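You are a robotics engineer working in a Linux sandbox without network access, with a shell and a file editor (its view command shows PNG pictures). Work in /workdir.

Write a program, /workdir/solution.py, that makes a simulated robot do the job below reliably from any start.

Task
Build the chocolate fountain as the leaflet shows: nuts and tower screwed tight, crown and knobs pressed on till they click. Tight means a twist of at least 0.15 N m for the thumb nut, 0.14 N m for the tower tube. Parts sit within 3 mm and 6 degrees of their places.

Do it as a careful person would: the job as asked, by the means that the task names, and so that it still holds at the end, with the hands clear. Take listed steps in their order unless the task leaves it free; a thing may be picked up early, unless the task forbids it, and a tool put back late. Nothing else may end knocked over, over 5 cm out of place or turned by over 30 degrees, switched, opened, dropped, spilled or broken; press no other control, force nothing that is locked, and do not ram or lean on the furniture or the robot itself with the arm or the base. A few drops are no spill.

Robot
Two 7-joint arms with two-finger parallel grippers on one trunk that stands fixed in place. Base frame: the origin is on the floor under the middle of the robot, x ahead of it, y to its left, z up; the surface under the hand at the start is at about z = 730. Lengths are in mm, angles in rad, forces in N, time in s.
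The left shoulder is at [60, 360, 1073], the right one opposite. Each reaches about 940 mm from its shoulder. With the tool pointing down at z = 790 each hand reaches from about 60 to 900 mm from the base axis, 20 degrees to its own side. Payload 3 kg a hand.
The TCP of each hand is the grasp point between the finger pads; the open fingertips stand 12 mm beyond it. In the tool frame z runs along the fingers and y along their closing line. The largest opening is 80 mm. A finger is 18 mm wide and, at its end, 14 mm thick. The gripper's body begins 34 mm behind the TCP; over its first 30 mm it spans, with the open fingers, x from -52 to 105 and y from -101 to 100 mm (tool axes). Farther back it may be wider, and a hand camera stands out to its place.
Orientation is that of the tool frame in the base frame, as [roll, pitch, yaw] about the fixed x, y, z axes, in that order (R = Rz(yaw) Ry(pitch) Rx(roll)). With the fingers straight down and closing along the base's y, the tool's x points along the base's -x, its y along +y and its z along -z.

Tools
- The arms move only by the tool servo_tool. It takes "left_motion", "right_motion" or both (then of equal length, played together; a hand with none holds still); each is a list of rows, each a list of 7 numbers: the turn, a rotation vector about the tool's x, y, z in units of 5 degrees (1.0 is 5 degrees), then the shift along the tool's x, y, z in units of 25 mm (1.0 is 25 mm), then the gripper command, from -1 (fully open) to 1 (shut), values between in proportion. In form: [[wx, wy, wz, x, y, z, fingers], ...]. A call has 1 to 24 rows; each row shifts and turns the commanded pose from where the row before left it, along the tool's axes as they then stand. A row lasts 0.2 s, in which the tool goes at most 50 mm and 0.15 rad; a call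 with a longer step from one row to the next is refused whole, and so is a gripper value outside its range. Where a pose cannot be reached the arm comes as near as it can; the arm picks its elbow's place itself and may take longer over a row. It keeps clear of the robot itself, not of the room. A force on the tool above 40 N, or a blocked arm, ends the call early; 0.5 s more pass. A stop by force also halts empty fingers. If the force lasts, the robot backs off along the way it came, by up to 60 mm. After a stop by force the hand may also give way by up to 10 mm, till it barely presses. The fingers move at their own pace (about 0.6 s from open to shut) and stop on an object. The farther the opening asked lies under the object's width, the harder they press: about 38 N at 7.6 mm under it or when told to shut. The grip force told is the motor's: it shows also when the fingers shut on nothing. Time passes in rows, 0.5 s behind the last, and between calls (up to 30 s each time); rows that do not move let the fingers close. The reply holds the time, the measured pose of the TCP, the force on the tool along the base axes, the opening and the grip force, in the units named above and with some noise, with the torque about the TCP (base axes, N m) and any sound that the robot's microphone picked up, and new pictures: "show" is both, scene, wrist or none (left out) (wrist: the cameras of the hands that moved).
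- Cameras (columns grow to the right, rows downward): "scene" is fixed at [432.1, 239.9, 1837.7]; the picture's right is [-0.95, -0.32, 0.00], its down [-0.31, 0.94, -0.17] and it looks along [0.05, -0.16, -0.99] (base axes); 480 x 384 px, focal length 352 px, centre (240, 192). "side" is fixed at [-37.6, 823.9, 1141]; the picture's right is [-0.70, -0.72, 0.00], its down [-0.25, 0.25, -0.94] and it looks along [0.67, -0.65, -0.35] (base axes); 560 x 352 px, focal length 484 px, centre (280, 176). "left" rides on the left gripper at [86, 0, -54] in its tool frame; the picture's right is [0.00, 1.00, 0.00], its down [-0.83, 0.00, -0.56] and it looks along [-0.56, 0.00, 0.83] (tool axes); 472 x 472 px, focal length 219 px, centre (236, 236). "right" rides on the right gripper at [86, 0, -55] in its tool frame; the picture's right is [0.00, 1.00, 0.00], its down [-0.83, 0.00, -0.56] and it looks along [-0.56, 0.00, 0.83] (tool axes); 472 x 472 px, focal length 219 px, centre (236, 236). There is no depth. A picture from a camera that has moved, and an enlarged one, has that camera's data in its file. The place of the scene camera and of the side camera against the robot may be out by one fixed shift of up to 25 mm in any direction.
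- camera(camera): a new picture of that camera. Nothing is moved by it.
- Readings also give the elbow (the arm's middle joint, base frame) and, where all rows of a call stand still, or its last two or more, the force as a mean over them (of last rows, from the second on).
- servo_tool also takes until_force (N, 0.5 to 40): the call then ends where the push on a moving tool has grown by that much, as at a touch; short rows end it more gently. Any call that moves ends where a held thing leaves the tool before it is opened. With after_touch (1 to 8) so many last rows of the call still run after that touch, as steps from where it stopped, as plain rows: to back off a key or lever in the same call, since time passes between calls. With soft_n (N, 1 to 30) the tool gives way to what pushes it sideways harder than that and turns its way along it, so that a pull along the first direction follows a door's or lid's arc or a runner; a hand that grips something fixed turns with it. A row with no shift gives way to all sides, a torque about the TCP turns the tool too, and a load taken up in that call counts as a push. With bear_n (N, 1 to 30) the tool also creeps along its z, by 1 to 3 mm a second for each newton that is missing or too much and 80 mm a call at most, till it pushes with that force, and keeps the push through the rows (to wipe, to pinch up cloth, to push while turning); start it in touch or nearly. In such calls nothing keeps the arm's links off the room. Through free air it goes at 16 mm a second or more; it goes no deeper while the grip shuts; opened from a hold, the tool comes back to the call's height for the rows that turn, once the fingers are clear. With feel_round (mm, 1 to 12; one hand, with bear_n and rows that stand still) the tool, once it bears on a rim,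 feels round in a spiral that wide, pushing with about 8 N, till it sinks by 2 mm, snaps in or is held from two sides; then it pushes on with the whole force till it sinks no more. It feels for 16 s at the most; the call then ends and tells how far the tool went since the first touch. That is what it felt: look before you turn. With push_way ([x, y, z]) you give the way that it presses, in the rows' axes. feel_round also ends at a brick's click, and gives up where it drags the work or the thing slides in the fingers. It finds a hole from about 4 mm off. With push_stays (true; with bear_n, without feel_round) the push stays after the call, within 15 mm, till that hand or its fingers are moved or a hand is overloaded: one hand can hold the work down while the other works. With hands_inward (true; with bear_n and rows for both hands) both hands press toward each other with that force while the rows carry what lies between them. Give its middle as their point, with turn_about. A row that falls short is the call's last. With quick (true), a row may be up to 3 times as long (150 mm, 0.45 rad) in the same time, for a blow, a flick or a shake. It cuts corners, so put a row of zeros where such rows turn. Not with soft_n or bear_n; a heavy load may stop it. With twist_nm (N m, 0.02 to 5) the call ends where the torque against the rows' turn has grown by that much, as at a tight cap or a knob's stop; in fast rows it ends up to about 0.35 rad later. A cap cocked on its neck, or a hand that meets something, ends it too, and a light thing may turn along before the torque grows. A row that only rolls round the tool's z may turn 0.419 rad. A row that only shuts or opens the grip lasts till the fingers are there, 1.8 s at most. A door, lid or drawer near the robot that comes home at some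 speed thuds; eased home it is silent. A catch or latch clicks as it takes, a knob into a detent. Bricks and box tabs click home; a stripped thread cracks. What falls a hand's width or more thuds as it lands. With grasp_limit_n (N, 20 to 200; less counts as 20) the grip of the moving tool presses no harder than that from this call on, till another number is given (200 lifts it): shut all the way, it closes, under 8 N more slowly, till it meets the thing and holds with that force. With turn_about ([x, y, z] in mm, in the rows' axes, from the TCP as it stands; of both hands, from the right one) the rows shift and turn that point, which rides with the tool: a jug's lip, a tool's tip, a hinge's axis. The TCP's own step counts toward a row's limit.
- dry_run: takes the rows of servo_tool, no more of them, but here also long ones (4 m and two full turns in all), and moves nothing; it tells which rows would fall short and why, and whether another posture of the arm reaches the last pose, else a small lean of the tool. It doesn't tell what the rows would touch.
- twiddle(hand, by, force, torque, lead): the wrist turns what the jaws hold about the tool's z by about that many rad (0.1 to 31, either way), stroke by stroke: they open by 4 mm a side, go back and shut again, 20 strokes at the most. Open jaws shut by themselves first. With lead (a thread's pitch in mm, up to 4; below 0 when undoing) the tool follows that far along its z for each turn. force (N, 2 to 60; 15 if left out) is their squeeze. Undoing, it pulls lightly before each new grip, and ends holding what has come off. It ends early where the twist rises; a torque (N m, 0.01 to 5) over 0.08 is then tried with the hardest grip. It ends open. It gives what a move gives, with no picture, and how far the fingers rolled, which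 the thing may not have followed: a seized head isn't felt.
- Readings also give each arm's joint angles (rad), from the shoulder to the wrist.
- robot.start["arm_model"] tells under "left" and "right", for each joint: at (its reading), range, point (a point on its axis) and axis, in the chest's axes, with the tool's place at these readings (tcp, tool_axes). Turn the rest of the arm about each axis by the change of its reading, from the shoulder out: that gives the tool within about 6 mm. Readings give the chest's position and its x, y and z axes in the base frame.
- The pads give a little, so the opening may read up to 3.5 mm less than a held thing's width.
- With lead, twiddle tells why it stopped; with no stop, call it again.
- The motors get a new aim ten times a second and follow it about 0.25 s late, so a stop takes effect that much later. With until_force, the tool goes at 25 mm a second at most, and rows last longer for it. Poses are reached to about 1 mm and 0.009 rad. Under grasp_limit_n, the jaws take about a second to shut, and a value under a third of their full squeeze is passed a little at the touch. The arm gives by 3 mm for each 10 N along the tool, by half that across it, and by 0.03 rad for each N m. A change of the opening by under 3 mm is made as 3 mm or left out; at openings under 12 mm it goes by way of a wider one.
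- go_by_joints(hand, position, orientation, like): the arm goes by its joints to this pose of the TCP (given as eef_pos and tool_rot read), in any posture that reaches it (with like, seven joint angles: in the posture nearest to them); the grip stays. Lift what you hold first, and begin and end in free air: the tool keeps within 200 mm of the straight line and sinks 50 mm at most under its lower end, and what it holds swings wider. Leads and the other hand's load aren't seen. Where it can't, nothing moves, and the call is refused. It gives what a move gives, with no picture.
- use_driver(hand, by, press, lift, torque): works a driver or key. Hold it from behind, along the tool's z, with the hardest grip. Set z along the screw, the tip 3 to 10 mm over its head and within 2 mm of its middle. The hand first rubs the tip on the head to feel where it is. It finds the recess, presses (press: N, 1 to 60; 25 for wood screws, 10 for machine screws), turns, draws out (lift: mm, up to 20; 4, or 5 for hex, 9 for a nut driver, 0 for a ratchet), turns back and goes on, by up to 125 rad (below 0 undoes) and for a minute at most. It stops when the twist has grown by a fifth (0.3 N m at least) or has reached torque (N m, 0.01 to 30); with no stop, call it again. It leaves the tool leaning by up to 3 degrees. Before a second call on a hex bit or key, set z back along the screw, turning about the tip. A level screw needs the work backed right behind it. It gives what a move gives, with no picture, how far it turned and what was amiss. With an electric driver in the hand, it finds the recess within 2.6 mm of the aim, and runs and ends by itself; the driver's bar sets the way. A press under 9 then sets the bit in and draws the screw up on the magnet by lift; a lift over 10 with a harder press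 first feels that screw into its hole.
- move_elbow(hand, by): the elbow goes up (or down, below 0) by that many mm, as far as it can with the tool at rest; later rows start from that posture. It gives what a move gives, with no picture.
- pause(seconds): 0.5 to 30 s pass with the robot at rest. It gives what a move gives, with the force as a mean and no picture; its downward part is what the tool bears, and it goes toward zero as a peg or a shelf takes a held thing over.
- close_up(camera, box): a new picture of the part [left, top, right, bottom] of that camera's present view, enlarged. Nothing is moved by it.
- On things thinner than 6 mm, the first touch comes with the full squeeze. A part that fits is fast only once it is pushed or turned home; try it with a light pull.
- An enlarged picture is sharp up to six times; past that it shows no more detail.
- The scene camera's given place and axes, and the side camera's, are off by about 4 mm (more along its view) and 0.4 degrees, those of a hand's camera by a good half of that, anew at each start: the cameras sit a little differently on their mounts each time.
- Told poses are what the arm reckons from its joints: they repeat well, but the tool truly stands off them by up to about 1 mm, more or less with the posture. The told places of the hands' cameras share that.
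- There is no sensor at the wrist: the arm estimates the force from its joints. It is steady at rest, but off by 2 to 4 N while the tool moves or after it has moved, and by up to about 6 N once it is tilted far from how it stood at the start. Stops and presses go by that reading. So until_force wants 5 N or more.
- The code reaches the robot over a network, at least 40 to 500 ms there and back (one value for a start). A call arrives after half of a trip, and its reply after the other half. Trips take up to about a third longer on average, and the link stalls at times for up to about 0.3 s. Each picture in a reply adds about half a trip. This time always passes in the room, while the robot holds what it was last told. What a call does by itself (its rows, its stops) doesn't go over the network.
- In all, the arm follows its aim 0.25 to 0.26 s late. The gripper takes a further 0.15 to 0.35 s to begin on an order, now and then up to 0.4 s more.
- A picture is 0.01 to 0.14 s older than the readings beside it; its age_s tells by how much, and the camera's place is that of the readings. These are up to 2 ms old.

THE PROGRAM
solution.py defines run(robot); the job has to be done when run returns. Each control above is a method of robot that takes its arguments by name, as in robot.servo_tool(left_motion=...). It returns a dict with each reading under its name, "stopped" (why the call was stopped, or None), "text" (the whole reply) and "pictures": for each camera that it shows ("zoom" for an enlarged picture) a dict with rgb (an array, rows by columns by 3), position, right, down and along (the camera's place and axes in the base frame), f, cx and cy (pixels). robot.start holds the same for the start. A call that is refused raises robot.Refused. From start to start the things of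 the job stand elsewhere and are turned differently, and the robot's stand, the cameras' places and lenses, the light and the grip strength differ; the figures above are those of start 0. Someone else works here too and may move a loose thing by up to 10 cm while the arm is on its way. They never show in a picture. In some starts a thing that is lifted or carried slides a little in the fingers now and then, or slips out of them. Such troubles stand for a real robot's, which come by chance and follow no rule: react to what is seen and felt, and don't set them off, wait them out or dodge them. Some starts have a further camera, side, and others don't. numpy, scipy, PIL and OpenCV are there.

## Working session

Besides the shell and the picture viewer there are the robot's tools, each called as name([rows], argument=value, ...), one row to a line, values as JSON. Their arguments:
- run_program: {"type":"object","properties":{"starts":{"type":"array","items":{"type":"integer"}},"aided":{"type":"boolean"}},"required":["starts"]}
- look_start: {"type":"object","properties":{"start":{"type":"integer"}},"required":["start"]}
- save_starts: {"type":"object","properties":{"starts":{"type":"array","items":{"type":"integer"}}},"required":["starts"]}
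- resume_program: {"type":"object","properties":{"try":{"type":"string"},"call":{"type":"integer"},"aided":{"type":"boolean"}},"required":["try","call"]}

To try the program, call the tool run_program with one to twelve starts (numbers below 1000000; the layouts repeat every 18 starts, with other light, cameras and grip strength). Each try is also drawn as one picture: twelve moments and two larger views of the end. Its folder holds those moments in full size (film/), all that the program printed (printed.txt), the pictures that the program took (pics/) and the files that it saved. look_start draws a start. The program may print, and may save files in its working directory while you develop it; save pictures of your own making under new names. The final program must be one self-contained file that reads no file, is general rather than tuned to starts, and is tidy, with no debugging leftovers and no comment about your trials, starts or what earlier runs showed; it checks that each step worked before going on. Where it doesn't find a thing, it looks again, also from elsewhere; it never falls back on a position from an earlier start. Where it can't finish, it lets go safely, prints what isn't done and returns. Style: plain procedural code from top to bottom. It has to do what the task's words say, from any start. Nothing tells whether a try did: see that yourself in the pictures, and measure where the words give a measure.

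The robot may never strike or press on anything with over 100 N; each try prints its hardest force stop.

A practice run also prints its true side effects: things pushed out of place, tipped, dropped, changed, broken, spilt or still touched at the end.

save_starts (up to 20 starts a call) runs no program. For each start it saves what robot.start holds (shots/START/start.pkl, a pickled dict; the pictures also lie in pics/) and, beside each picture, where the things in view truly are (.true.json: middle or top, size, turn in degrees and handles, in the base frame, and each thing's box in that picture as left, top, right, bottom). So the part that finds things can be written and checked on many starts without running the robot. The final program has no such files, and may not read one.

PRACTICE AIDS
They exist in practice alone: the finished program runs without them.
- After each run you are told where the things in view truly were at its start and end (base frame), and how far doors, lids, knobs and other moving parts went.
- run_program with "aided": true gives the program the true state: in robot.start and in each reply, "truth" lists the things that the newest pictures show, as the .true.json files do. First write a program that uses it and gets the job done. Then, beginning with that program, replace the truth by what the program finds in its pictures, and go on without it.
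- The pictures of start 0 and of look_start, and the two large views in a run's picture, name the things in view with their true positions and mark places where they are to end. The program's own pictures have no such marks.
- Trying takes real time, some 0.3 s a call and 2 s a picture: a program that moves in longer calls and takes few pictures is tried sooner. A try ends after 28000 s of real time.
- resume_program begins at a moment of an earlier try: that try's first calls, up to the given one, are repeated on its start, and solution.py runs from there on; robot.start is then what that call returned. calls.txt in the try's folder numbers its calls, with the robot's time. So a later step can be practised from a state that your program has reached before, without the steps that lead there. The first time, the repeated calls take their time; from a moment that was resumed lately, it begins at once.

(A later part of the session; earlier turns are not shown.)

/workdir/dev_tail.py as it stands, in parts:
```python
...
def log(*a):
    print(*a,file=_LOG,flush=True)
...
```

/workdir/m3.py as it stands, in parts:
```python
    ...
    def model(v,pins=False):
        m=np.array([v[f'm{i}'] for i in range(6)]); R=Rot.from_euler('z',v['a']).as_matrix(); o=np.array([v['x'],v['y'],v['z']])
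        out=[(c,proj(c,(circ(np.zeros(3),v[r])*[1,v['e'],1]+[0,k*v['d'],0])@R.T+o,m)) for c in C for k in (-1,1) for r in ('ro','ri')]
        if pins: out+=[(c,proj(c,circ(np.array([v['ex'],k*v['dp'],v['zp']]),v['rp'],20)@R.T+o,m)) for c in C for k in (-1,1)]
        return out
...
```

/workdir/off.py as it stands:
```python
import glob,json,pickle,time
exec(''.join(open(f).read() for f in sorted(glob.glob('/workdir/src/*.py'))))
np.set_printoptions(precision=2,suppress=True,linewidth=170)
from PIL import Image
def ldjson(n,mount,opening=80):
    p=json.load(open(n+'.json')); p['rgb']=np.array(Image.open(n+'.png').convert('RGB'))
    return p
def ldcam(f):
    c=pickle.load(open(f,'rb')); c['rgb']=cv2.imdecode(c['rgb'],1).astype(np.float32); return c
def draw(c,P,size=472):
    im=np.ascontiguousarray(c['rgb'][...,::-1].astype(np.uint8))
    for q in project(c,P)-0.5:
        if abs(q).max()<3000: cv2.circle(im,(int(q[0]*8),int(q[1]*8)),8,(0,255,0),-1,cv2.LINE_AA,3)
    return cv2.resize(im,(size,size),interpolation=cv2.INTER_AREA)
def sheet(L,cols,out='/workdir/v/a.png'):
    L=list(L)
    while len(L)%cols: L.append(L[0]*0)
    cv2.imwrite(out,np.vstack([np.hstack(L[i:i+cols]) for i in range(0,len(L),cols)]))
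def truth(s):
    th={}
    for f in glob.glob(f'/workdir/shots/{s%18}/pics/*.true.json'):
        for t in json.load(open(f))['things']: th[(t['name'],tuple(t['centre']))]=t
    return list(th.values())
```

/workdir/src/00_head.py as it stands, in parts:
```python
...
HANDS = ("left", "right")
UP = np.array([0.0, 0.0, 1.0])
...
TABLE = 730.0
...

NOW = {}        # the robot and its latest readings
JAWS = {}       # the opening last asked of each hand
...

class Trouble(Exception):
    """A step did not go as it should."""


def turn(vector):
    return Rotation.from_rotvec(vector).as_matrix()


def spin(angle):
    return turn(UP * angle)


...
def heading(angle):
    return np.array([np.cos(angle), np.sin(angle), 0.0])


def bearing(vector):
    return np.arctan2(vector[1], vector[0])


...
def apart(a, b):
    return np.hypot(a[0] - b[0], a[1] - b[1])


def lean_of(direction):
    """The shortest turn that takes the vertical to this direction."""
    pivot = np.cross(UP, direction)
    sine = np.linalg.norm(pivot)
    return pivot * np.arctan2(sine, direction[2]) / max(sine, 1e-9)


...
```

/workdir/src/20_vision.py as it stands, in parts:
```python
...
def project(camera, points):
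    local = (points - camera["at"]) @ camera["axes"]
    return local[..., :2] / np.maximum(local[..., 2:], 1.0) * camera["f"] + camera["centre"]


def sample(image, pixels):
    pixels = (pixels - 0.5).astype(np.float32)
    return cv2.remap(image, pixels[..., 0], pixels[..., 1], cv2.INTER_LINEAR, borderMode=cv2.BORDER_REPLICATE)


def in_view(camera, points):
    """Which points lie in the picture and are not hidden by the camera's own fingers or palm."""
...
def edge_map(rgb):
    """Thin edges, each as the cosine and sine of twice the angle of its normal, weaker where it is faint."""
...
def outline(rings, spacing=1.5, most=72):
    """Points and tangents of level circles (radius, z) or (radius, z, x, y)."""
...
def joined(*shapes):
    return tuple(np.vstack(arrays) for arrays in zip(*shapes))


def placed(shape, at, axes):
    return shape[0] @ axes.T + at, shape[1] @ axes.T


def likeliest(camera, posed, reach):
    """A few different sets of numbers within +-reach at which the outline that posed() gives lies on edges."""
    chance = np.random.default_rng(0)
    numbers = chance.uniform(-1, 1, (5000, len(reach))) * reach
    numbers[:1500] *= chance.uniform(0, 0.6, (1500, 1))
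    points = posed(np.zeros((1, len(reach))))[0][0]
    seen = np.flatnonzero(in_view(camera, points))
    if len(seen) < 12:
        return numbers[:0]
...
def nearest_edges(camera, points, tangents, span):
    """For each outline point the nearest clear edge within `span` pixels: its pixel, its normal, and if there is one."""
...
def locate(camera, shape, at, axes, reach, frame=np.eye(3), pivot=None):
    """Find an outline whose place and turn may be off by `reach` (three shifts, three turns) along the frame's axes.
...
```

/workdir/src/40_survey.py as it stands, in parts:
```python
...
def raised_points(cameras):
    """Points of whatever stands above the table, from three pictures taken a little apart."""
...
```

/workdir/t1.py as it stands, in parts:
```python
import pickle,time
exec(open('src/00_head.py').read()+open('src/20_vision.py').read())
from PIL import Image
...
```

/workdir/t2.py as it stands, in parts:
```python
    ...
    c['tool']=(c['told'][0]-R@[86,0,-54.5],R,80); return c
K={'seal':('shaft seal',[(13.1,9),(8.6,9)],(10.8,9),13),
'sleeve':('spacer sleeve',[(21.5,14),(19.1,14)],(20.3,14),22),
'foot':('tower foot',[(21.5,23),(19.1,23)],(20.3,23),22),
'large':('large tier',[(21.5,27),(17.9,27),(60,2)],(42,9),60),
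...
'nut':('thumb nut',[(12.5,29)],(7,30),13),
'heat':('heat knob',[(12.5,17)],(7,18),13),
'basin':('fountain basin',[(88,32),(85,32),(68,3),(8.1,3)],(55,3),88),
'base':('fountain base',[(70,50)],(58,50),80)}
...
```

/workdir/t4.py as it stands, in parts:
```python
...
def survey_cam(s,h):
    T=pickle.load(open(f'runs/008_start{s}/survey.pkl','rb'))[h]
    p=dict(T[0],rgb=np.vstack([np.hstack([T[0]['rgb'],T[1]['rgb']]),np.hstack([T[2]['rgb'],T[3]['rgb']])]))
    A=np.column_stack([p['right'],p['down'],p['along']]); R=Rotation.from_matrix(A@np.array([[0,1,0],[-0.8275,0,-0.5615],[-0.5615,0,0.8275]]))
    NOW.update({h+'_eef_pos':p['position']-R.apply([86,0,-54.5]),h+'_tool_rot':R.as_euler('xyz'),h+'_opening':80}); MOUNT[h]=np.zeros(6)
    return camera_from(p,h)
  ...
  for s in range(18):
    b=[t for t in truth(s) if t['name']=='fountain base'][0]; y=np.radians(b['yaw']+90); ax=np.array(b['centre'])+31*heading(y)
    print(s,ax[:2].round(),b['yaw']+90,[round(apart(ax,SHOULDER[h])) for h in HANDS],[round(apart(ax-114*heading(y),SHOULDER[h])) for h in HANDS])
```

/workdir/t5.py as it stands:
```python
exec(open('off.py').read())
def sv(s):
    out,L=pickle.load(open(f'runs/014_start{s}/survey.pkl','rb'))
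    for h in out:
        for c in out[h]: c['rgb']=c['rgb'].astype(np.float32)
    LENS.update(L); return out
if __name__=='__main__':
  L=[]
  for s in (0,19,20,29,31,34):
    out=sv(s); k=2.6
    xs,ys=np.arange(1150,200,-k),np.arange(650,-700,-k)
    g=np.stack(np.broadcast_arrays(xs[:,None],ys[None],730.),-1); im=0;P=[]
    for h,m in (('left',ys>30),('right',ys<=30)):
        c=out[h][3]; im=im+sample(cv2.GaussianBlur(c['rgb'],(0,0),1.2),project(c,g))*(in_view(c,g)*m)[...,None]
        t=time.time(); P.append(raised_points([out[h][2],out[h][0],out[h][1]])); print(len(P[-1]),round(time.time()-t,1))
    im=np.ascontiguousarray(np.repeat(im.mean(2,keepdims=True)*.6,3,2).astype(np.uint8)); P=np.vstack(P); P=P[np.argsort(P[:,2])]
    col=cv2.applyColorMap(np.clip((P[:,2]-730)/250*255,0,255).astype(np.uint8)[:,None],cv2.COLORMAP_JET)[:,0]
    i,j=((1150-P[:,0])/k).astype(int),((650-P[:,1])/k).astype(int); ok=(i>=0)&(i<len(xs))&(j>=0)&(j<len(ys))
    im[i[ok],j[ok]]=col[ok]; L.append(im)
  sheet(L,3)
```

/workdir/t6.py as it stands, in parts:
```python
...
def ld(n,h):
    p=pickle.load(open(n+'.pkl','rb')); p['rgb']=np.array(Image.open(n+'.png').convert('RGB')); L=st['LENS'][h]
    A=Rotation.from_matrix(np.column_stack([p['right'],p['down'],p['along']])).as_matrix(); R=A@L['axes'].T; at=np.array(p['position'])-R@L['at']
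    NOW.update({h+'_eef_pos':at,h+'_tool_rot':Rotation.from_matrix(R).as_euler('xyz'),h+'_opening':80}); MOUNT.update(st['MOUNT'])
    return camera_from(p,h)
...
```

View /workdir/v/a.png

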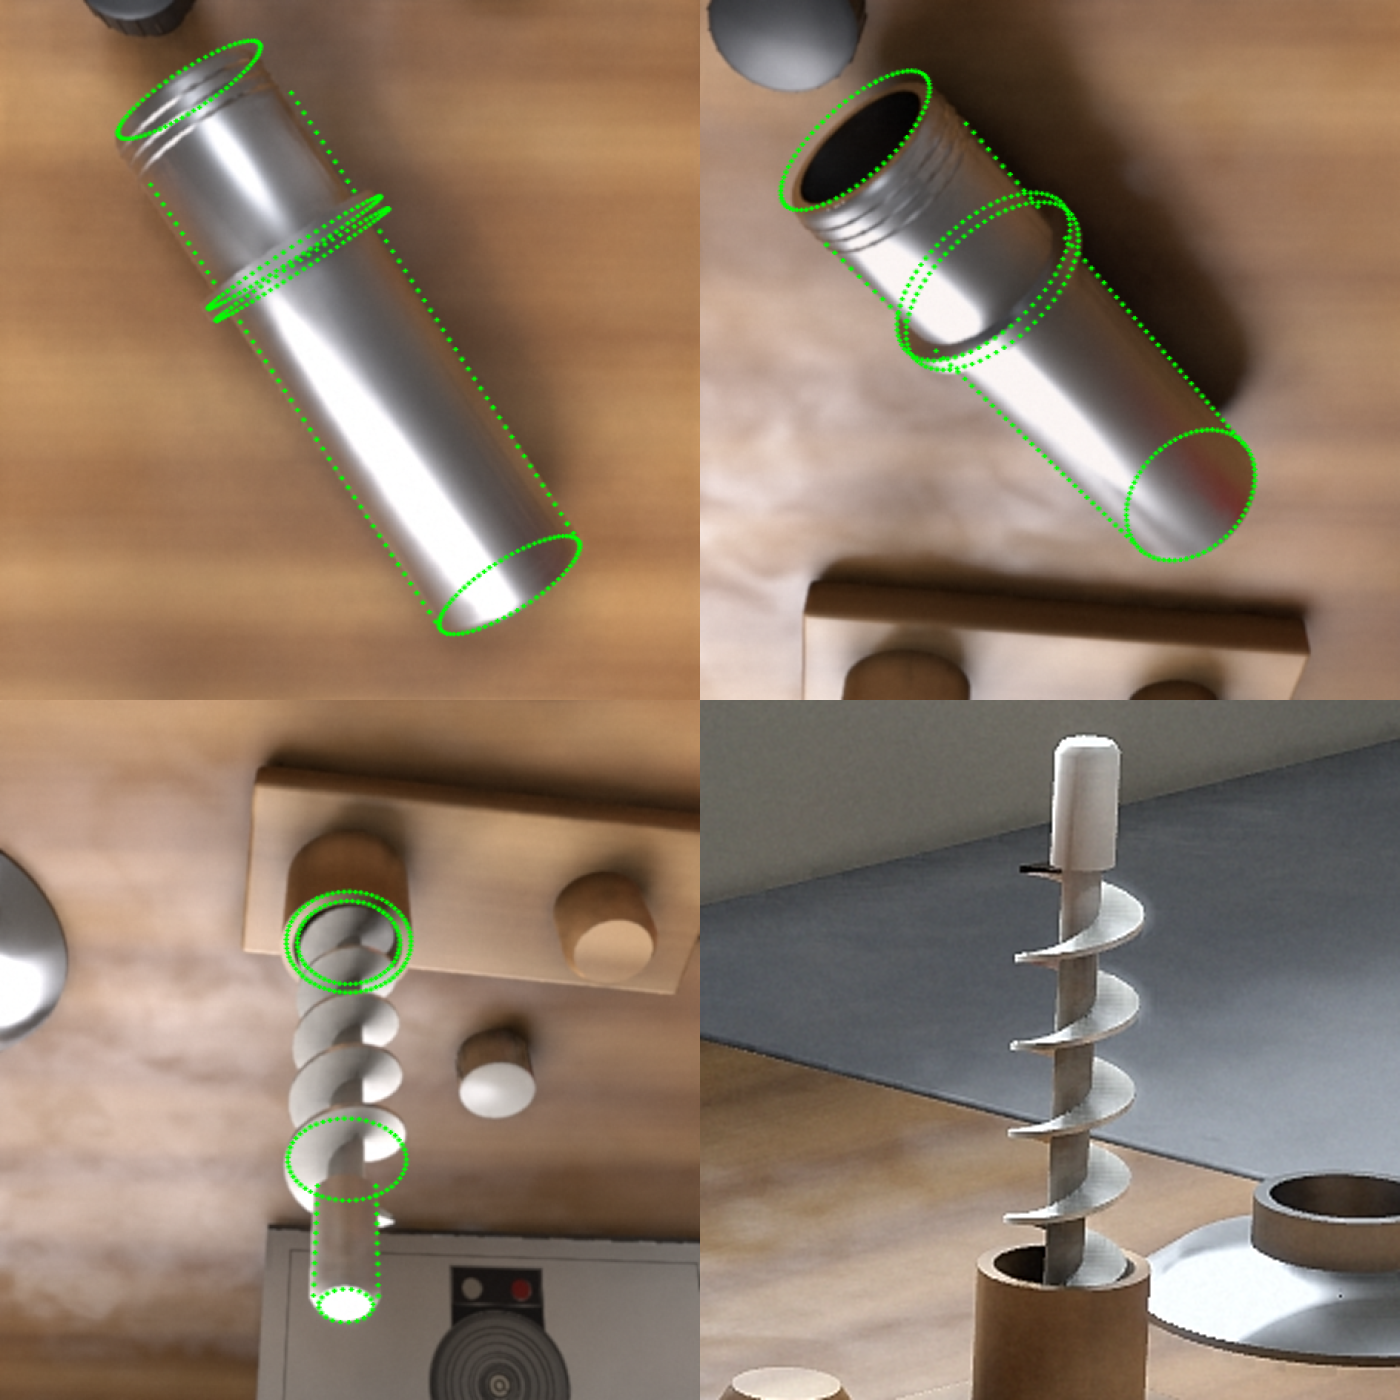

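```bash
cd /workdir; python3 - <<'E'
s=open('src/20_vision.py').read()
s=s.replace('''def likeliest(''','''def turned_outline(eye, drums, bores=()):
    """What stacked cylinders (radius, low, high) show to an eye in their own frame: rims, sides and bores."""
    shapes = [outline([(radius, z) for radius, *ends in drums for z in ends] + list(bores))]
    for radius, low, high in drums:
        heights = np.arange(low + 1, high, 1.5)[:, None] * UP
        for side in (-1, 1) if np.hypot(*eye[:2]) > radius + 0.2 * abs(eye[2] - high) else ():
            edge = radius * heading(bearing(eye) + side * np.arccos(radius / np.hypot(*eye[:2])))
            shapes.append((edge + heights, 0 * heights + UP))
    points, tangents = joined(*shapes)
    rays = (eye - points) / np.linalg.norm(eye - points, axis=1, keepdims=True)
    probes = points[:, None] + rays[:, None] * np.arange(1.0, 80.0)[:, None]
    out, z = np.hypot(probes[..., 0], probes[..., 1]), probes[..., 2]
    hidden = np.any([(out < radius - 0.1) & (z > low) & (z < high) for radius, low, high in drums], axis=(0, 2))
    return points[~hidden], tangents[~hidden]


def likeliest(''')
open('src/20_vision.py','w').write(s)
E
cat > t7.py <<'E'
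exec(open('t6.py').read().split('def sides')[0])
def pfit(cams,model,q0,sp,spans=(6,5,4,3,3,3)):
    q0=np.array(q0,float); sp=np.array(sp,float); q=q0.copy()
    for span in spans:
        E=[]
        for c in cams:
            P,T,vis=model(c,q); e,n,f=nearest_edges(c,P,T,span); E.append((e,n,f&vis&in_view(c,P)))
        res=lambda u:np.concatenate([((project(c,model(c,q0+u*sp)[0])-e)*n).sum(1)[f] for c,(e,n,f) in zip(cams,E)]+[u*2])
        r=least_squares(res,(q-q0)/sp,loss='cauchy',f_scale=0.7,diff_step=None,max_nfev=8); q=q0+r.x*sp
    print(q.round(2),'inl',(abs(r.fun)<1).mean().round(2)); return q
def drum_model(c,at,A,drums,bores,eye0=None):
    eye=(c['at']-at)@A; a=np.linspace(0,2*np.pi,60,endpoint=False); O=np.c_[np.cos(a),np.sin(a),0*a]; S=[]
    for r,z in [(r,z) for r,*e in drums for z in e]+bores: S.append((O*r+UP*z,np.cross(UP,O)))
    for r,lo,hi in drums:
        H=np.linspace(lo,hi,25)[:,None]*UP
        for s in (-1,1): S.append((r*heading(bearing(eye)+s*np.arccos(min(1,r/np.hypot(*eye[:2]))))+H,0*H+UP))
    P,T=joined(*S); rays=(eye-P)/np.linalg.norm(eye-P,axis=1,keepdims=True); pr=P[:,None]+rays[:,None]*np.arange(1.,80)[:,None]
    o,z=np.hypot(pr[...,0],pr[...,1]),pr[...,2]
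    hid=np.any([(o<r-.1)&(z>lo)&(z<hi) for r,lo,hi in drums],axis=(0,2))
    return (*placed((P,T),at,A),~hid)
L=[]
C=[ld(f'runs/004_start0/tube_{k}','right') for k in ('top','obl')]
def tube(c,q):
    d=heading(q[3])*np.cos(q[4])-UP*np.sin(q[4]); return drum_model(c,q[:3],turn(lean_of(d)),[(q[5],0,q[7]),(q[6],q[7],q[8]),(q[10],q[8],q[9])],[(q[11],0)])
q=pfit(C,tube,[510.5,-84.5,753,.58,.05,17.5,21.5,38,41.5,124,17.5,14.5],[2,2,2,.05,.02,1,1,2,2,.1,1,1])
for c in C: P,T,v=tube(c,q); L.append(draw(c,P[v]))
C=[ld(f'runs/004_start0/auger_{k}','right') for k in ('top','obl')]
def aug(c,q,hand=1):
    at=np.array([q[0],q[1],730]); z=np.linspace(50,126,160); a=hand*2*np.pi*(z-127)/q[2]+q[3]
    H=(np.c_[q[4]*np.cos(a),q[4]*np.sin(a),z]+at,np.c_[-np.sin(a)*hand,np.cos(a)*hand,0*a+q[2]/2/np.pi/q[4]])
    P,T,v=drum_model(c,at,np.eye(3),[(q[5],q[6],q[7]-1.5)],[(q[8],q[7]),(q[9],q[11]),(q[10],q[11])])
    return np.vstack([H[0],P]),np.vstack([H[1],T]),np.r_[np.ones(160,bool),v]
best=[]
for hand in (1,-1):
    for pitch in (17,18,19,20):
        P,T,v=aug(C[1],[0,0,pitch,0,12.5,6.5,127,155,5,17,14,46],hand)
        r=locate(C[1],(P[:160]-[0,0,730],T[:160]),np.array([700,-89,730.]),np.eye(3),(2,2,0,0,0,3.2)); best.append((r[2],hand,pitch,bearing(r[1][:,0]),r[0]))
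best.sort(key=lambda b:-b[0]); print(best[:3]); _,hand,pitch,ph,at=best[0]
q=pfit(C,lambda c,q:aug(c,q,hand),[*at[:2],pitch,ph,12.5,6.5,127,155,5,17,14,46],[1,1,.5,.2,.5,.5,2,1,1,1,1,2])
for c in C: P,T,v=aug(c,q,hand); L.append(draw(c,P[v]))
C=[ld(f'runs/004_start0/nut_{k}','left') for k in ('top','obl')]
nut=lambda c,q:drum_model(c,np.array([*q[:2],730]),np.eye(3),[(q[2],0,q[4]),(q[3],q[4],q[5])],[])
q=pfit(C,nut,[482,239,7,12.5,16,28.5],[1,1,1,1,2,1]); P,T,v=nut(C[1],q); L.append(draw(C[1],P[v]))
C=[ld(f'runs/004_start0/knob_{k}','right') for k in ('top','obl')]
kn=lambda c,q:drum_model(c,np.array([*q[:2],730]),np.eye(3),[(q[2],0,q[3])],[])
q=pfit(C,kn,[490,59,12.5,16.5],[1,1,1,1]); P,T,v=kn(C[1],q); L.append(draw(C[1],P[v]))
sheet(L,3)
E
python3 t7.py
```

```text
[512.08 -84.95 752.72   0.6    0.05  17.57  21.66  37.95  41.7  123.24  17.51  14.13] inl 0.75
[(0.5125, 1, 18, np.float64(-0.14354759077128196), array([698.64, -89.3 , 730.  ])), (0.4125, 1, 20, np.float64(-0.4814327881320459), array([700.08, -89.48, 730.  ])), (0.4, 1, 19, np.float64(-0.5235371052047655), array([698.94, -89.2 , 730.  ]))]
[699.96 -89.5   18.38   0.4   13.4    6.67 124.42 154.61   5.44  18.34  14.88  44.5 ] inl 0.62
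[482.09 238.63   7.53  12.55  16.91  28.79] inl 0.77
[489.94  58.98  12.2   17.19] inl 0.6
```

View /workdir/v/a.png

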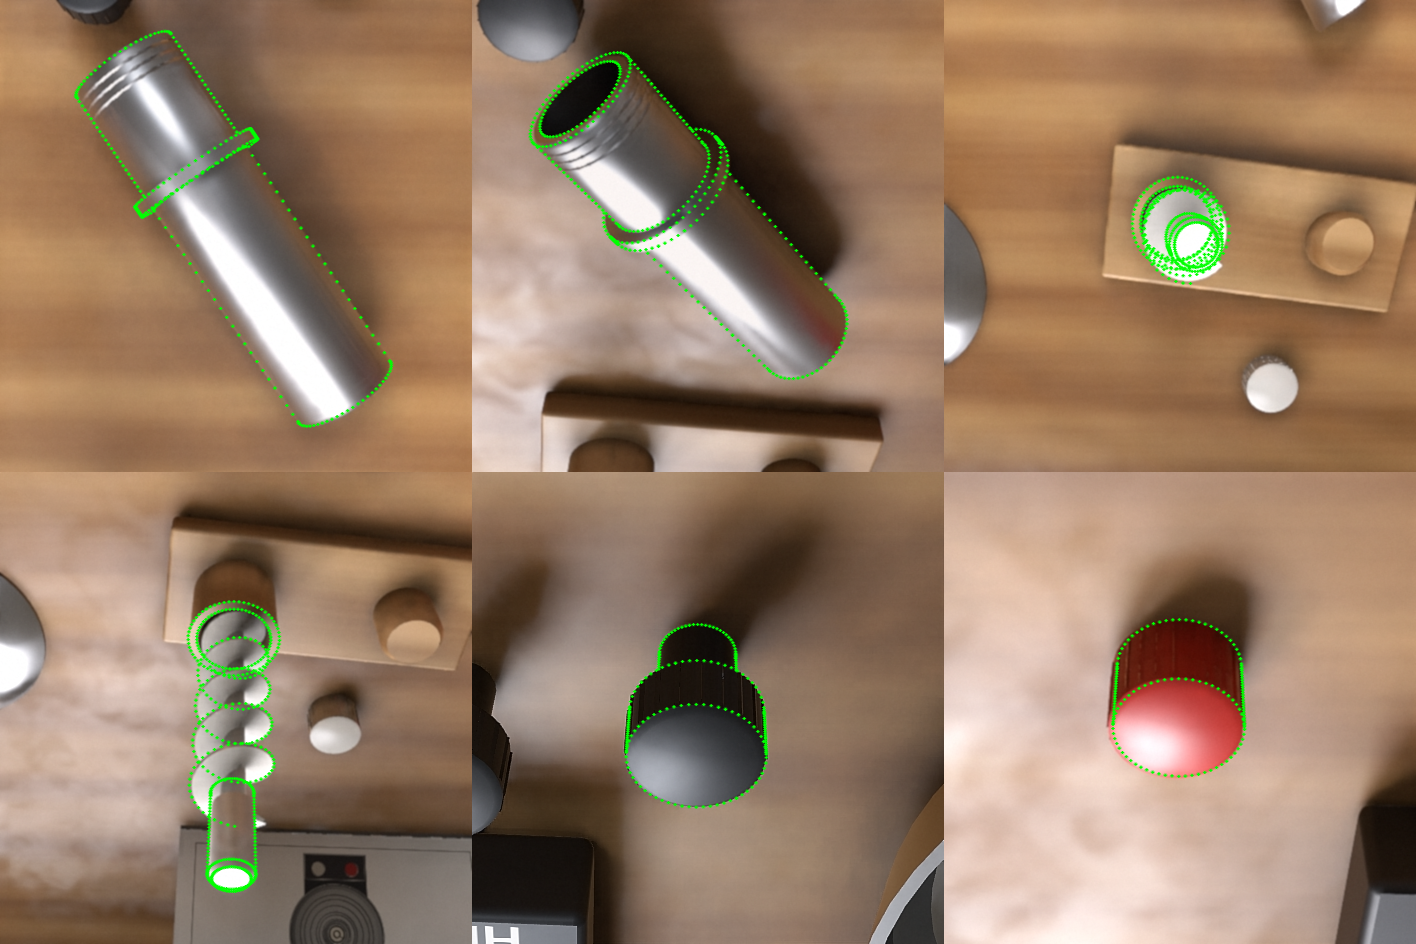

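```bash
cd /workdir; cat > t8.py <<'E'
exec(open('t7.py').read().split('L=[]')[0])
C=[ld(f'runs/004_start0/auger_{k}','right') for k in ('top','obl')]
def board(c,q):
    P=[];T=[]; co=[(q[3],q[5]),(q[4],q[5]),(q[4],q[6]),(q[3],q[6])]
    for a,b in zip(co,co[1:]+co[:1]):
        a,b=np.array([*a,12.]),np.array([*b,12.]); P.append(np.linspace(a,b,30)); T.append(np.tile((b-a)/np.linalg.norm(b-a),(30,1)))
    an=np.linspace(0,6.28,40); O=np.c_[np.cos(an),np.sin(an),0*an]
    P.append(O*q[8]+[q[7],0,q[9]]); T.append(np.cross(UP,O))
    P,T=placed((np.vstack(P),np.vstack(T)),np.array([*q[:2],730]),spin(q[2])); return P,T,np.ones(len(P),bool)
q=pfit(C,board,[700,-89.4,np.radians(83),-30,110,-30,30,76,11,34],[.2,.2,.03,4,4,3,3,3,1,2],(12,10,8,5,4,3))
sheet([draw(c,board(c,q)[0]) for c in C],2)
E
python3 t8.py
```

```text
[699.58 -89.4    1.45 -30.34 108.07 -29.95  29.42  75.86  11.01  33.41] inl 0.86
```

View /workdir/v/a.png

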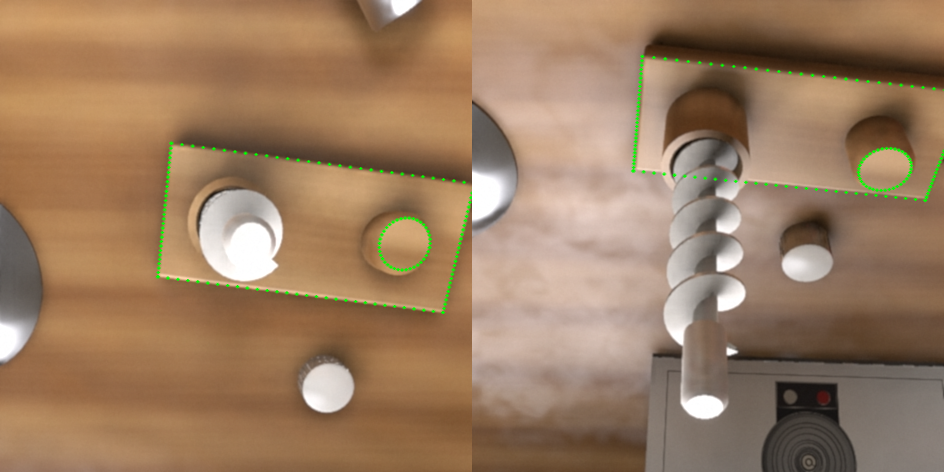

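```bash
cd /workdir; python3 - <<'E'
s=open('src/00_head.py').read()
a=s.index('NOW = {}'); b=s.index('class Trouble')
s=s[:a]+'''STUD_CIRCLE = 44.0
PINS = np.array([[-114.0, 32.0, 0.0], [-114.0, -32.0, 0.0]])
STUDS = STUD_CIRCLE * np.array([[1.0, 0.0, 0.0], [-0.5, 0.866, 0.0], [-0.5, -0.866, 0.0]])

# Each part, standing, from its bottom: rings (radius, z) that show from above, drums (radius, low, high) that
# make up its body, a circle on which to read its colour, and the range of that colour against the table's
# (red to green, green to blue, brightness). It is gripped at a height, where it has a width.
METAL, DARK = ((-0.45, -0.62, -0.4), (-0.1, -0.18, 1.3)), ((-0.45, -0.62, -1.6), (-0.1, -0.18, -0.15))
RED, RUST = ((0.2, -0.65, -2.0), (1.5, -0.14, 1.0)), ((0.2, -0.2, -1.5), (0.9, 0.25, 0.5))
WHITE = ((-0.45, -0.62, 0.2), (-0.1, -0.18, 1.6))
PARTS = {
    "base": dict(rings=[(70, 50)], drums=[(80, 0, 50)], spot=(58, 50), colour=RED),
    "basin": dict(rings=[(88, 32), (85, 32), (68, 3), (8.1, 3)], drums=[(88, 0, 32)], spot=(55, 3), colour=METAL,
                  holes=[(3.45, 3)], grip=(25, 3)),
    "seal": dict(rings=[(13.1, 9), (8.6, 9)], drums=[(13.1, 0, 9)], spot=(10.8, 9), colour=RUST, grip=(13, 26)),
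    "foot": dict(rings=[(21.5, 23), (19.1, 23)], drums=[(53, 0, 4), (21.5, 4, 23)], spot=(20.3, 23), colour=METAL,
                 holes=[(3.15, 4), (9, 4)], grip=(20, 43)),
    "thumb nut": dict(rings=[(12.5, 29)], drums=[(7.5, 0, 17), (12.5, 17, 29)], spot=(7, 30), colour=DARK,
                      grip=(31, 25), solid=True),
    "tube": dict(rings=[(17.5, 124), (14.3, 124)], drums=[(17.5, 0, 38), (21.5, 38, 42), (17.5, 42, 124)],
                 spot=(16, 124), colour=METAL, grip=(111, 35), solid=True),
    "auger": dict(rings=[(5.4, 143)], drums=[(13.3, 0, 113), (6.6, 113, 141.5)], grip=(131, 13)),
    "large tier": dict(rings=[(21.5, 27), (17.9, 27), (60, 2)], drums=[(60, 0, 5), (45, 5, 12), (21.5, 12, 27)],
                       spot=(42, 9), colour=METAL, grip=(29, 43)),
    "medium tier": dict(rings=[(21.5, 25), (17.9, 25), (49, 2)], drums=[(49, 0, 5), (38, 5, 12), (21.5, 12, 25)],
                        spot=(35, 9), colour=METAL, grip=(27, 43)),
    "small tier": dict(rings=[(21.5, 23), (17.9, 23), (38, 2), (33, 8.6)], drums=[(38, 0, 10), (21.5, 10, 23)],
                       spot=(27, 11), colour=METAL, grip=(25, 43)),
    "sleeve": dict(rings=[(21.5, 14), (19.1, 14)], drums=[(21.5, 0, 14)], spot=(20.3, 14), colour=DARK, grip=(15, 43)),
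    "crown": dict(rings=[(26, 30), (22.9, 30), (14, 18)], drums=[(21.5, 0, 18), (26, 18, 30)], spot=(24.5, 30),
                  colour=METAL, grip=(28, 52)),
    "red knob": dict(rings=[(12.4, 17)], drums=[(12.4, 0, 17)], spot=(7, 18), colour=RED, grip=(15, 25), solid=True),
    "white knob": dict(rings=[(12.4, 17)], drums=[(12.4, 0, 17)], spot=(7, 18), colour=WHITE, grip=(15, 25), solid=True),
}

NOW = {}        # the robot and its latest readings
JAWS = {}       # the opening last asked of each hand
LENS = {}       # how each hand's camera is told to sit on the tool
MOUNT = {}      # how far it was measured to be off that
HELD = {}       # what each hand holds, and where in the tool's frame
THINGS = []     # the loose parts on the table
CLUTTER = []    # everything else there, as posts (x, y, radius, top)
FOUNTAIN = {}   # where the base stands and what is on it


'''+s[b:]
open('src/00_head.py','w').write(s)
s=open('src/40_survey.py').read()
s+='''def tints(rgb):
    """Red against green, green against blue, and brightness, as logarithms."""
    red, green, blue = np.moveaxis(np.log(rgb + 8), -1, 0)
    return np.stack([red - green, green - blue, green], -1)


def tints_at(camera, points):
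    return tints(sample(camera["rgb"], project(camera, points)[None])[0])


def overhead(camera):
    """The picture redrawn on a level just over the table, a pixel to a millimetre: rows along x, columns along y."""
    xs, ys = np.arange(220.0, 1060.0), np.round(camera["at"][1]) + np.arange(-390.0, 390.0)
    grid = np.stack(np.broadcast_arrays(xs[:, None], ys[None, :], TABLE + 15), -1)
    rgb = sample(cv2.GaussianBlur(camera["rgb"], (0, 0), 0.5), project(camera, grid))
    seen = in_view(camera, grid)
    tint = tints(rgb)
    wood = np.median(tint[180:560, 240:540][seen[180:560, 240:540]], axis=0)
    return {"grid": grid, "edges": edge_map(rgb) * seen[..., None], "tint": tint, "seen": seen, "wood": wood}


def ring_scores(camera, view, rings):
    """For each place in the overhead view, how well a part with these rings would lie on edges there."""
    eye, grid = camera["at"], view["grid"]
    total, count = np.zeros(grid.shape[:2], np.float32), 0
    for radius, z in rings:
        scale = (eye[2] - grid[0, 0, 2]) / (eye[2] - TABLE - z)
        size = int(radius * scale) + 2
        across, along = np.meshgrid(*2 * [np.arange(-size, size + 1.0)])
        band = np.maximum(1 - abs(np.hypot(across, along) - radius * scale), 0)
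        double = 2 * np.arctan2(along, across)
        score = sum(cv2.filter2D(view["edges"][..., k], -1, band * wave(double) / band.sum())
                    for k, wave in enumerate((np.cos, np.sin)))
        total += sample(score, (eye + (grid - eye) * scale - grid[0, 0])[..., 1::-1] + 0.5)
        count += 1
    return total / count


def peaks(score, gap, least, most):
    found = np.argwhere((score == cv2.dilate(score, np.ones((gap, gap)))) & (score > least))
    return [tuple(index) for index in found[np.argsort(-score[tuple(found.T)])][:most]]


def standing_parts(camera, view, kinds):
    """Where parts of these kinds seem to stand: by their rings, their colour and the bare table round them."""
    found = []
    for kind in kinds:
        part = PARTS[kind]
        score = ring_scores(camera, view, part["rings"])
        for index in peaks(score, 21, 0.42, 25):
            at = np.append(view["grid"][index][:2], TABLE)
            around = tints_at(camera, outline([(radius_of(kind) + 20, 0)])[0] + at)
            bare = (abs(around[:, 0] - view["wood"][0]) < 0.17) & (around[:, 1] > view["wood"][1] - 0.28)
            if bare.mean() > 0.35:
                table = np.append(view["wood"][:2], np.median(around[bare, 2]))
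                colour = np.median(tints_at(camera, outline([part["spot"]])[0] + at), axis=0) - table
                amiss = abs(colour - np.clip(colour, *part["colour"])) @ (2.0, 2.0, 0.7)
                found.append({"kind": kind, "at": at, "axes": np.eye(3), "score": score[index] - amiss})
    return [thing for thing in found if thing["score"] > 0.45]


def lying_tubes(camera, view, known):
    """Where a tube seems to lie: a grey bar that its outline fits."""
    grid = view["grid"][::3, ::3]
    grey = np.clip((view["wood"] - view["tint"])[..., :2].sum(2) / 0.5, 0, 1) * view["seen"]
    grey = cv2.blur(grey.astype(np.float32), (3, 3))[::3, ::3].copy()
    for thing in known:
        grey[np.linalg.norm(grid - thing["at"] - 15 * UP, axis=2) < radius_of(thing["kind"]) + 3] = 0
    across, along = np.meshgrid(*2 * [np.arange(-84.0, 85.0, 3.0)])
    angles, scores = np.radians(np.arange(0, 180, 6)), []
    for angle in angles:
        u, v = along * np.cos(angle) + across * np.sin(angle), across * np.cos(angle) - along * np.sin(angle)
        bar, left, right, ends = (cv2.filter2D(grey, -1, mask / mask.sum()) for mask in (
            (abs(u) < 60) & (abs(v) < 10), (abs(u) < 60) & (abs(v - 25) < 5), (abs(u) < 60) & (abs(v + 25) < 5),
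            (abs(abs(u) - 76) < 8) & (abs(v) < 10)))
        scores.append(bar - 0.5 * np.minimum(left, right) - 0.2 * (left + right) - 0.4 * ends)
    found = []
    for index in peaks(np.max(scores, 0), 13, 0.2, 4):
        angle = angles[np.argmax([score[index] for score in scores])]
        for way in (heading(angle), -heading(angle)):
            axes = turn(lean_of(way * np.cos(0.05) - UP * np.sin(0.05)))
            at = np.append(grid[index][:2], TABLE + 20) - 62 * axes[:, 2]
            at, axes, share = locate(camera, shape_of("tube", camera["at"], at, axes), at, axes, (13, 13, 1, 0, 0, 0.16))
            found.append({"kind": "tube", "at": at, "axes": axes, "score": share})
    return found


def standing_augers(camera, raised):
    """Where an auger seems to stand: something tall and thin that its outline fits."""
    tall = raised[(raised[:, 2] > TABLE + 60) & (raised[:, 2] < TABLE + 165)]
    _, first, counts = np.unique(tall[:, :2] // 12, axis=0, return_index=True, return_counts=True)
    spots = []
    for middle in tall[first[counts > 4]]:
        distance = np.linalg.norm((tall - middle)[:, :2], axis=1)
        near = tall[distance < 20]
        if (distance < 50).sum() < 1.5 * len(near) and all(apart(middle, spot) > 25 for _, spot in spots):
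            spots.append((np.percentile(near[:, 2], 90), np.median(near, axis=0)))
    found = []
    for _, spot in sorted(spots, key=lambda entry: -entry[0])[:3]:
        at, axes = np.append(spot[:2], TABLE + 12), np.eye(3)
        at, axes, _ = locate(camera, helix(), at, axes, (9, 9, 0, 0, 0, np.pi))
        at, axes, share = locate(camera, shape_of("auger", camera["at"], at, axes), at, axes, (9, 9, 0, 0, 0, 2))
        found.append({"kind": "auger", "at": at, "axes": axes, "score": share})
    return found


'''
open('src/40_survey.py','w').write(s)
s=open('src/30_find.py').read()
s='''# ---------------------------------------------------------------- the parts' shapes, and looking at them

def radius_of(kind):
    return max(radius for radius, _, _ in PARTS[kind]["drums"])


def height_of(kind):
    return PARTS[kind]["drums"][-1][2]


def at_studs(rings):
    return outline([(radius, z, x, y) for radius, z in rings for x, y, _ in STUDS])


def helix():
    """The edge of the auger's flights."""
    z = np.linspace(38, 114, 130)
    angle = z * 2 * np.pi / 18.3
    return (np.column_stack([13.3 * np.cos(angle), 13.3 * np.sin(angle), z]),
            np.column_stack([-np.sin(angle), np.cos(angle), np.full(len(z), 0.22)]))


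def shape_of(kind, eye, at, axes):
    """The outline, in its own frame, that a part at this pose shows to the eye."""
    part, eye = PARTS[kind], (eye - at) @ axes
    if kind == "auger":
        return joined(helix(), turned_outline(eye, part["drums"][1:], part["rings"]))
    if part.get("solid"):
        return turned_outline(eye, part["drums"], [(14.3, 0), (14.3, 124)] if kind == "tube" else [])
    return joined(outline(part["rings"]), at_studs(part["holes"])) if "holes" in part else outline(part["rings"])


'''+s
open('src/30_find.py','w').write(s)
E
cat > t9.py <<'E'
exec(open('t5.py').read().split("if __name__")[0].replace("exec(open('off.py').read())","exec(open('t4.py').read().split('if __name__')[0])"))
import sys
NM={'base':'fountain base','basin':'fountain basin','seal':'shaft seal','foot':'tower foot','tube':'tower tube','sleeve':'spacer sleeve','red knob':'heat knob'}
kinds=[k for k in PARTS if 'spot' in PARTS[k]]
def core(k): return 22 if k=='foot' else radius_of(k)
for s,new in [(s,1) for s in (0,19,20,29,31,34)]+[(s,0) for s in (1,2,4,7,9,11,13,16)]:
    t=time.time(); tr=truth(s)
    if new: out=sv(s); cams={h:out[h][3] for h in HANDS}
    else: cams={h:survey_cam(s,h) for h in HANDS}
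    views={h:overhead(cams[h]) for h in HANDS}
    F=sorted([t for h in HANDS for t in standing_parts(cams[h],views[h],kinds)],key=lambda t:-t['score']); A=[]
    for f in F:
        if all(apart(f['at'],a['at'])>core(f['kind'])+core(a['kind'])-8 for a in A): A.append(f)
    T=sorted([t for h in HANDS for t in lying_tubes(cams[h],views[h],A)],key=lambda t:-t['score'])
    G=[]
    if new:
        raised=np.vstack([raised_points([out[h][2],out[h][0],out[h][1]]) for h in HANDS])
        G=sorted([t for h in HANDS for t in standing_augers(cams[h],raised)],key=lambda t:-t['score'])
    def err(f):
        c=f['at']+(62*f['axes'][:,2] if f['kind']=='tube' else 0)
        return min([apart(c,t['centre']) for t in tr if t['name']==NM.get(f['kind'],f['kind'])],default=-1)
    ok=lambda f:err(f)<{'base':36,'foot':16}.get(f['kind'],8)
    good=[f for f in A if ok(f)]
    print(s,len(good),'low',[(f['kind'],round(float(f['score']),2)) for f in good if f['score']<.62],'white',[(f['at'][:2].tolist(),round(float(f['score']),2)) for f in good if f['kind']=='white knob'],'FALSE',[(f['kind'],f['at'][:2].tolist(),round(float(f['score']),2)) for f in A if not ok(f)])
    print('     tube',[(round(err(f)),round(f['score'],2)) for f in T[:5]],'auger',[(round(err(f)),round(f['score'],2)) for f in G[:4]],round(time.time()-t))
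E
python3 t9.py
```

```text
0 16 low [('sleeve', 0.6), ('medium tier', 0.53), ('white knob', 0.51)] white [([779.0, -43.0], 0.79), ([712.0, -81.0], 0.51)] FALSE [('tube', [680.0, 309.0], 0.72), ('thumb nut', [552.0, 118.0], 0.57), ('thumb nut', [917.0, -25.0], 0.49), ('tube', [446.0, -67.0], 0.48)]
     tube [(549, 0.74), (2, 0.71), (5, 0.69), (551, 0.5), (1, 0.46)] auger [(6, 0.72), (7, 0.47), (263, 0.12), (409, 0.09)] 24
19 16 low [('sleeve', 0.59), ('white knob', 0.53)] white [([498.0, -430.0], 0.89), ([438.0, -22.0], 0.53)] FALSE [('tube', [743.0, 122.0], 0.79), ('tube', [762.0, 254.0], 0.71), ('tube', [847.0, -213.0], 0.71), ('foot', [953.0, -208.0], 0.7), ('tube', [770.0, -373.0], 0.7), ('thumb nut', [611.0, -115.0], 0.57), ('thumb nut', [602.0, -42.0], 0.53)]
     tube [(2, 0.74), (6, 0.52), (593, 0.46), (640, 0.43), (389, 0.41)] auger [(265, 0.21), (291, 0.18), (256, 0.16), (264, 0.15)] 20
20 14 low [('sleeve', 0.61)] white [([393.0, -368.0], 0.77)] FALSE [('tube', [642.0, 246.0], 0.7), ('thumb nut', [765.0, -257.0], 0.69), ('thumb nut', [526.0, 18.0], 0.56), ('thumb nut', [534.0, 96.0], 0.52), ('tube', [400.0, 406.0], 0.48)]
     tube [(3, 0.62), (3, 0.48), (463, 0.41), (472, 0.4), (246, 0.4)] auger [(1, 0.56), (252, 0.21), (272, 0.19), (232, 0.14)] 22
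29 16 low [('sleeve', 0.59), ('white knob', 0.47)] white [([560.0, -35.0], 0.89), ([389.0, 185.0], 0.47)] FALSE [('tube', [660.0, 285.0], 0.75), ('thumb nut', [526.0, 77.0], 0.53), ('tube', [831.0, 106.0], 0.52)]
     tube [(190, 0.62), (41, 0.55), (233, 0.52), (185, 0.49), (233, 0.47)] auger [(4, 0.68), (4, 0.62), (453, 0.09), (238, 0.0)] 21
31 16 low [('sleeve', 0.59), ('medium tier', 0.58), ('white knob', 0.5)] white [([410.0, 127.0], 0.83), ([543.0, 122.0], 0.5)] FALSE [('tube', [654.0, 279.0], 0.7), ('thumb nut', [853.0, -112.0], 0.62), ('thumb nut', [592.0, -63.0], 0.56), ('thumb nut', [546.0, 56.0], 0.56), ('thumb nut', [983.0, -146.0], 0.51)]
     tube [(2, 0.75), (2, 0.57), (366, 0.51), (365, 0.41), (424, 0.41)] auger [(3, 0.63), (271, 0.13), (352, 0.06), (4, 0.0)] 22
34 16 low [('sleeve', 0.6), ('sleeve', 0.58), ('white knob', 0.49)] white [([584.0, -319.0], 0.82), ([597.0, 17.0], 0.49)] FALSE [('tube', [706.0, 180.0], 0.74), ('tube', [737.0, 297.0], 0.67), ('tube', [837.0, -321.0], 0.65), ('tube', [846.0, -78.0], 0.62), ('foot', [951.0, -37.0], 0.6), ('thumb nut', [598.0, -52.0], 0.55), ('tube', [642.0, -314.0], 0.48)]
     tube [(4, 0.6), (0, 0.55), (421, 0.44), (180, 0.42), (182, 0.42)] auger [(4, 0.61), (280, 0.21), (270, 0.11), (273, 0.1)] 20
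1 16 low [('medium tier', 0.6), ('crown', 0.6), ('white knob', 0.46), ('white knob', 0.45)] white [([496.0, -429.0], 0.7), ([604.0, -57.0], 0.46), ([819.0, -222.0], 0.45)] FALSE [('tube', [753.0, 124.0], 0.73), ('tube', [753.0, 14.0], 0.69), ('tube', [778.0, -375.0], 0.56), ('thumb nut', [943.0, -213.0], 0.54), ('tube', [853.0, -213.0], 0.46)]
     tube [(3, 0.69), (567, 0.57), (576, 0.53), (543, 0.53), (543, 0.53)] auger [] 12
2 15 low [('white knob', 0.48)] white [([398.0, -371.0], 0.82), ([648.0, -192.0], 0.48)] FALSE [('tube', [698.0, 397.0], 0.77), ('tube', [658.0, 248.0], 0.7), ('tube', [789.0, -50.0], 0.67), ('foot', [751.0, 426.0], 0.6), ('thumb nut', [528.0, 17.0], 0.53), ('thumb nut', [540.0, 91.0], 0.5), ('tube', [414.0, 409.0], 0.5), ('large tier', [861.0, 0.0], 0.47), ('tube', [794.0, 35.0], 0.47)]
     tube [(4, 0.7), (4, 0.5), (465, 0.43), (269, 0.4), (464, 0.4)] auger [] 12
4 14 low [('sleeve', 0.62), ('red knob', 0.6), ('white knob', 0.55)] white [([388.0, -135.0], 0.66), ([576.0, -82.0], 0.55)] FALSE [('tube', [365.0, -235.0], 0.64), ('sleeve', [575.0, -420.0], 0.62), ('tube', [558.0, -377.0], 0.61), ('tube', [667.0, -62.0], 0.52), ('sleeve', [329.0, -235.0], 0.46)]
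     tube [(5, 0.81), (386, 0.5), (443, 0.48), (376, 0.46), (4, 0.46)] auger [] 11
7 16 low [('white knob', 0.46)] white [([343.0, -110.0], 0.85), ([601.0, -256.0], 0.46)] FALSE [('tube', [631.0, 191.0], 0.72), ('tube', [759.0, -118.0], 0.69), ('thumb nut', [1008.0, -137.0], 0.64), ('thumb nut', [668.0, -50.0], 0.55), ('thumb nut', [1008.0, -101.0], 0.52)]
     tube [(6, 0.81), (6, 0.57), (527, 0.49), (527, 0.43), (590, 0.37)] auger [] 12
9 16 low [('white knob', 0.55)] white [([481.0, -88.0], 0.86), ([601.0, 25.0], 0.55)] FALSE [('thumb nut', [947.0, -195.0], 0.75), ('tube', [735.0, 246.0], 0.72), ('tube', [859.0, -206.0], 0.57), ('thumb nut', [602.0, -38.0], 0.53)]
     tube [(3, 0.61), (301, 0.46), (214, 0.45), (218, 0.45), (5, 0.45)] auger [] 13
11 16 low [('white knob', 0.45)] white [([561.0, -30.0], 0.85), ([837.0, -1.0], 0.45)] FALSE [('tube', [673.0, 284.0], 0.73), ('thumb nut', [528.0, 82.0], 0.52)]
     tube [(7, 0.82), (3, 0.75), (5, 0.58), (43, 0.52), (6, 0.52)] auger [] 13
13 15 low [('medium tier', 0.61), ('white knob', 0.51), ('white knob', 0.47)] white [([413.0, 124.0], 0.87), ([548.0, 71.0], 0.51), ([545.0, 126.0], 0.47)] FALSE [('tube', [666.0, 279.0], 0.75), ('thumb nut', [848.0, -113.0], 0.67), ('thumb nut', [971.0, -142.0], 0.53), ('thumb nut', [1027.0, -181.0], 0.51), ('tube', [781.0, -135.0], 0.47), ('thumb nut', [1031.0, -145.0], 0.46), ('thumb nut', [1038.0, -72.0], 0.45)]
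     tube [(2, 0.83), (3, 0.57), (190, 0.41), (233, 0.37), (190, 0.37)] auger [] 11
16 14 low [('foot', 0.61), ('sleeve', 0.59)] white [([584.0, -323.0], 0.84)] FALSE [('tube', [714.0, 180.0], 0.75), ('seal', [841.0, -120.0], 0.7), ('tube', [846.0, -326.0], 0.57), ('thumb nut', [599.0, -56.0], 0.55), ('thumb nut', [592.0, 14.0], 0.52)]
     tube [(5, 0.57), (483, 0.52), (5, 0.51), (478, 0.48), (390, 0.45)] auger [] 10
```

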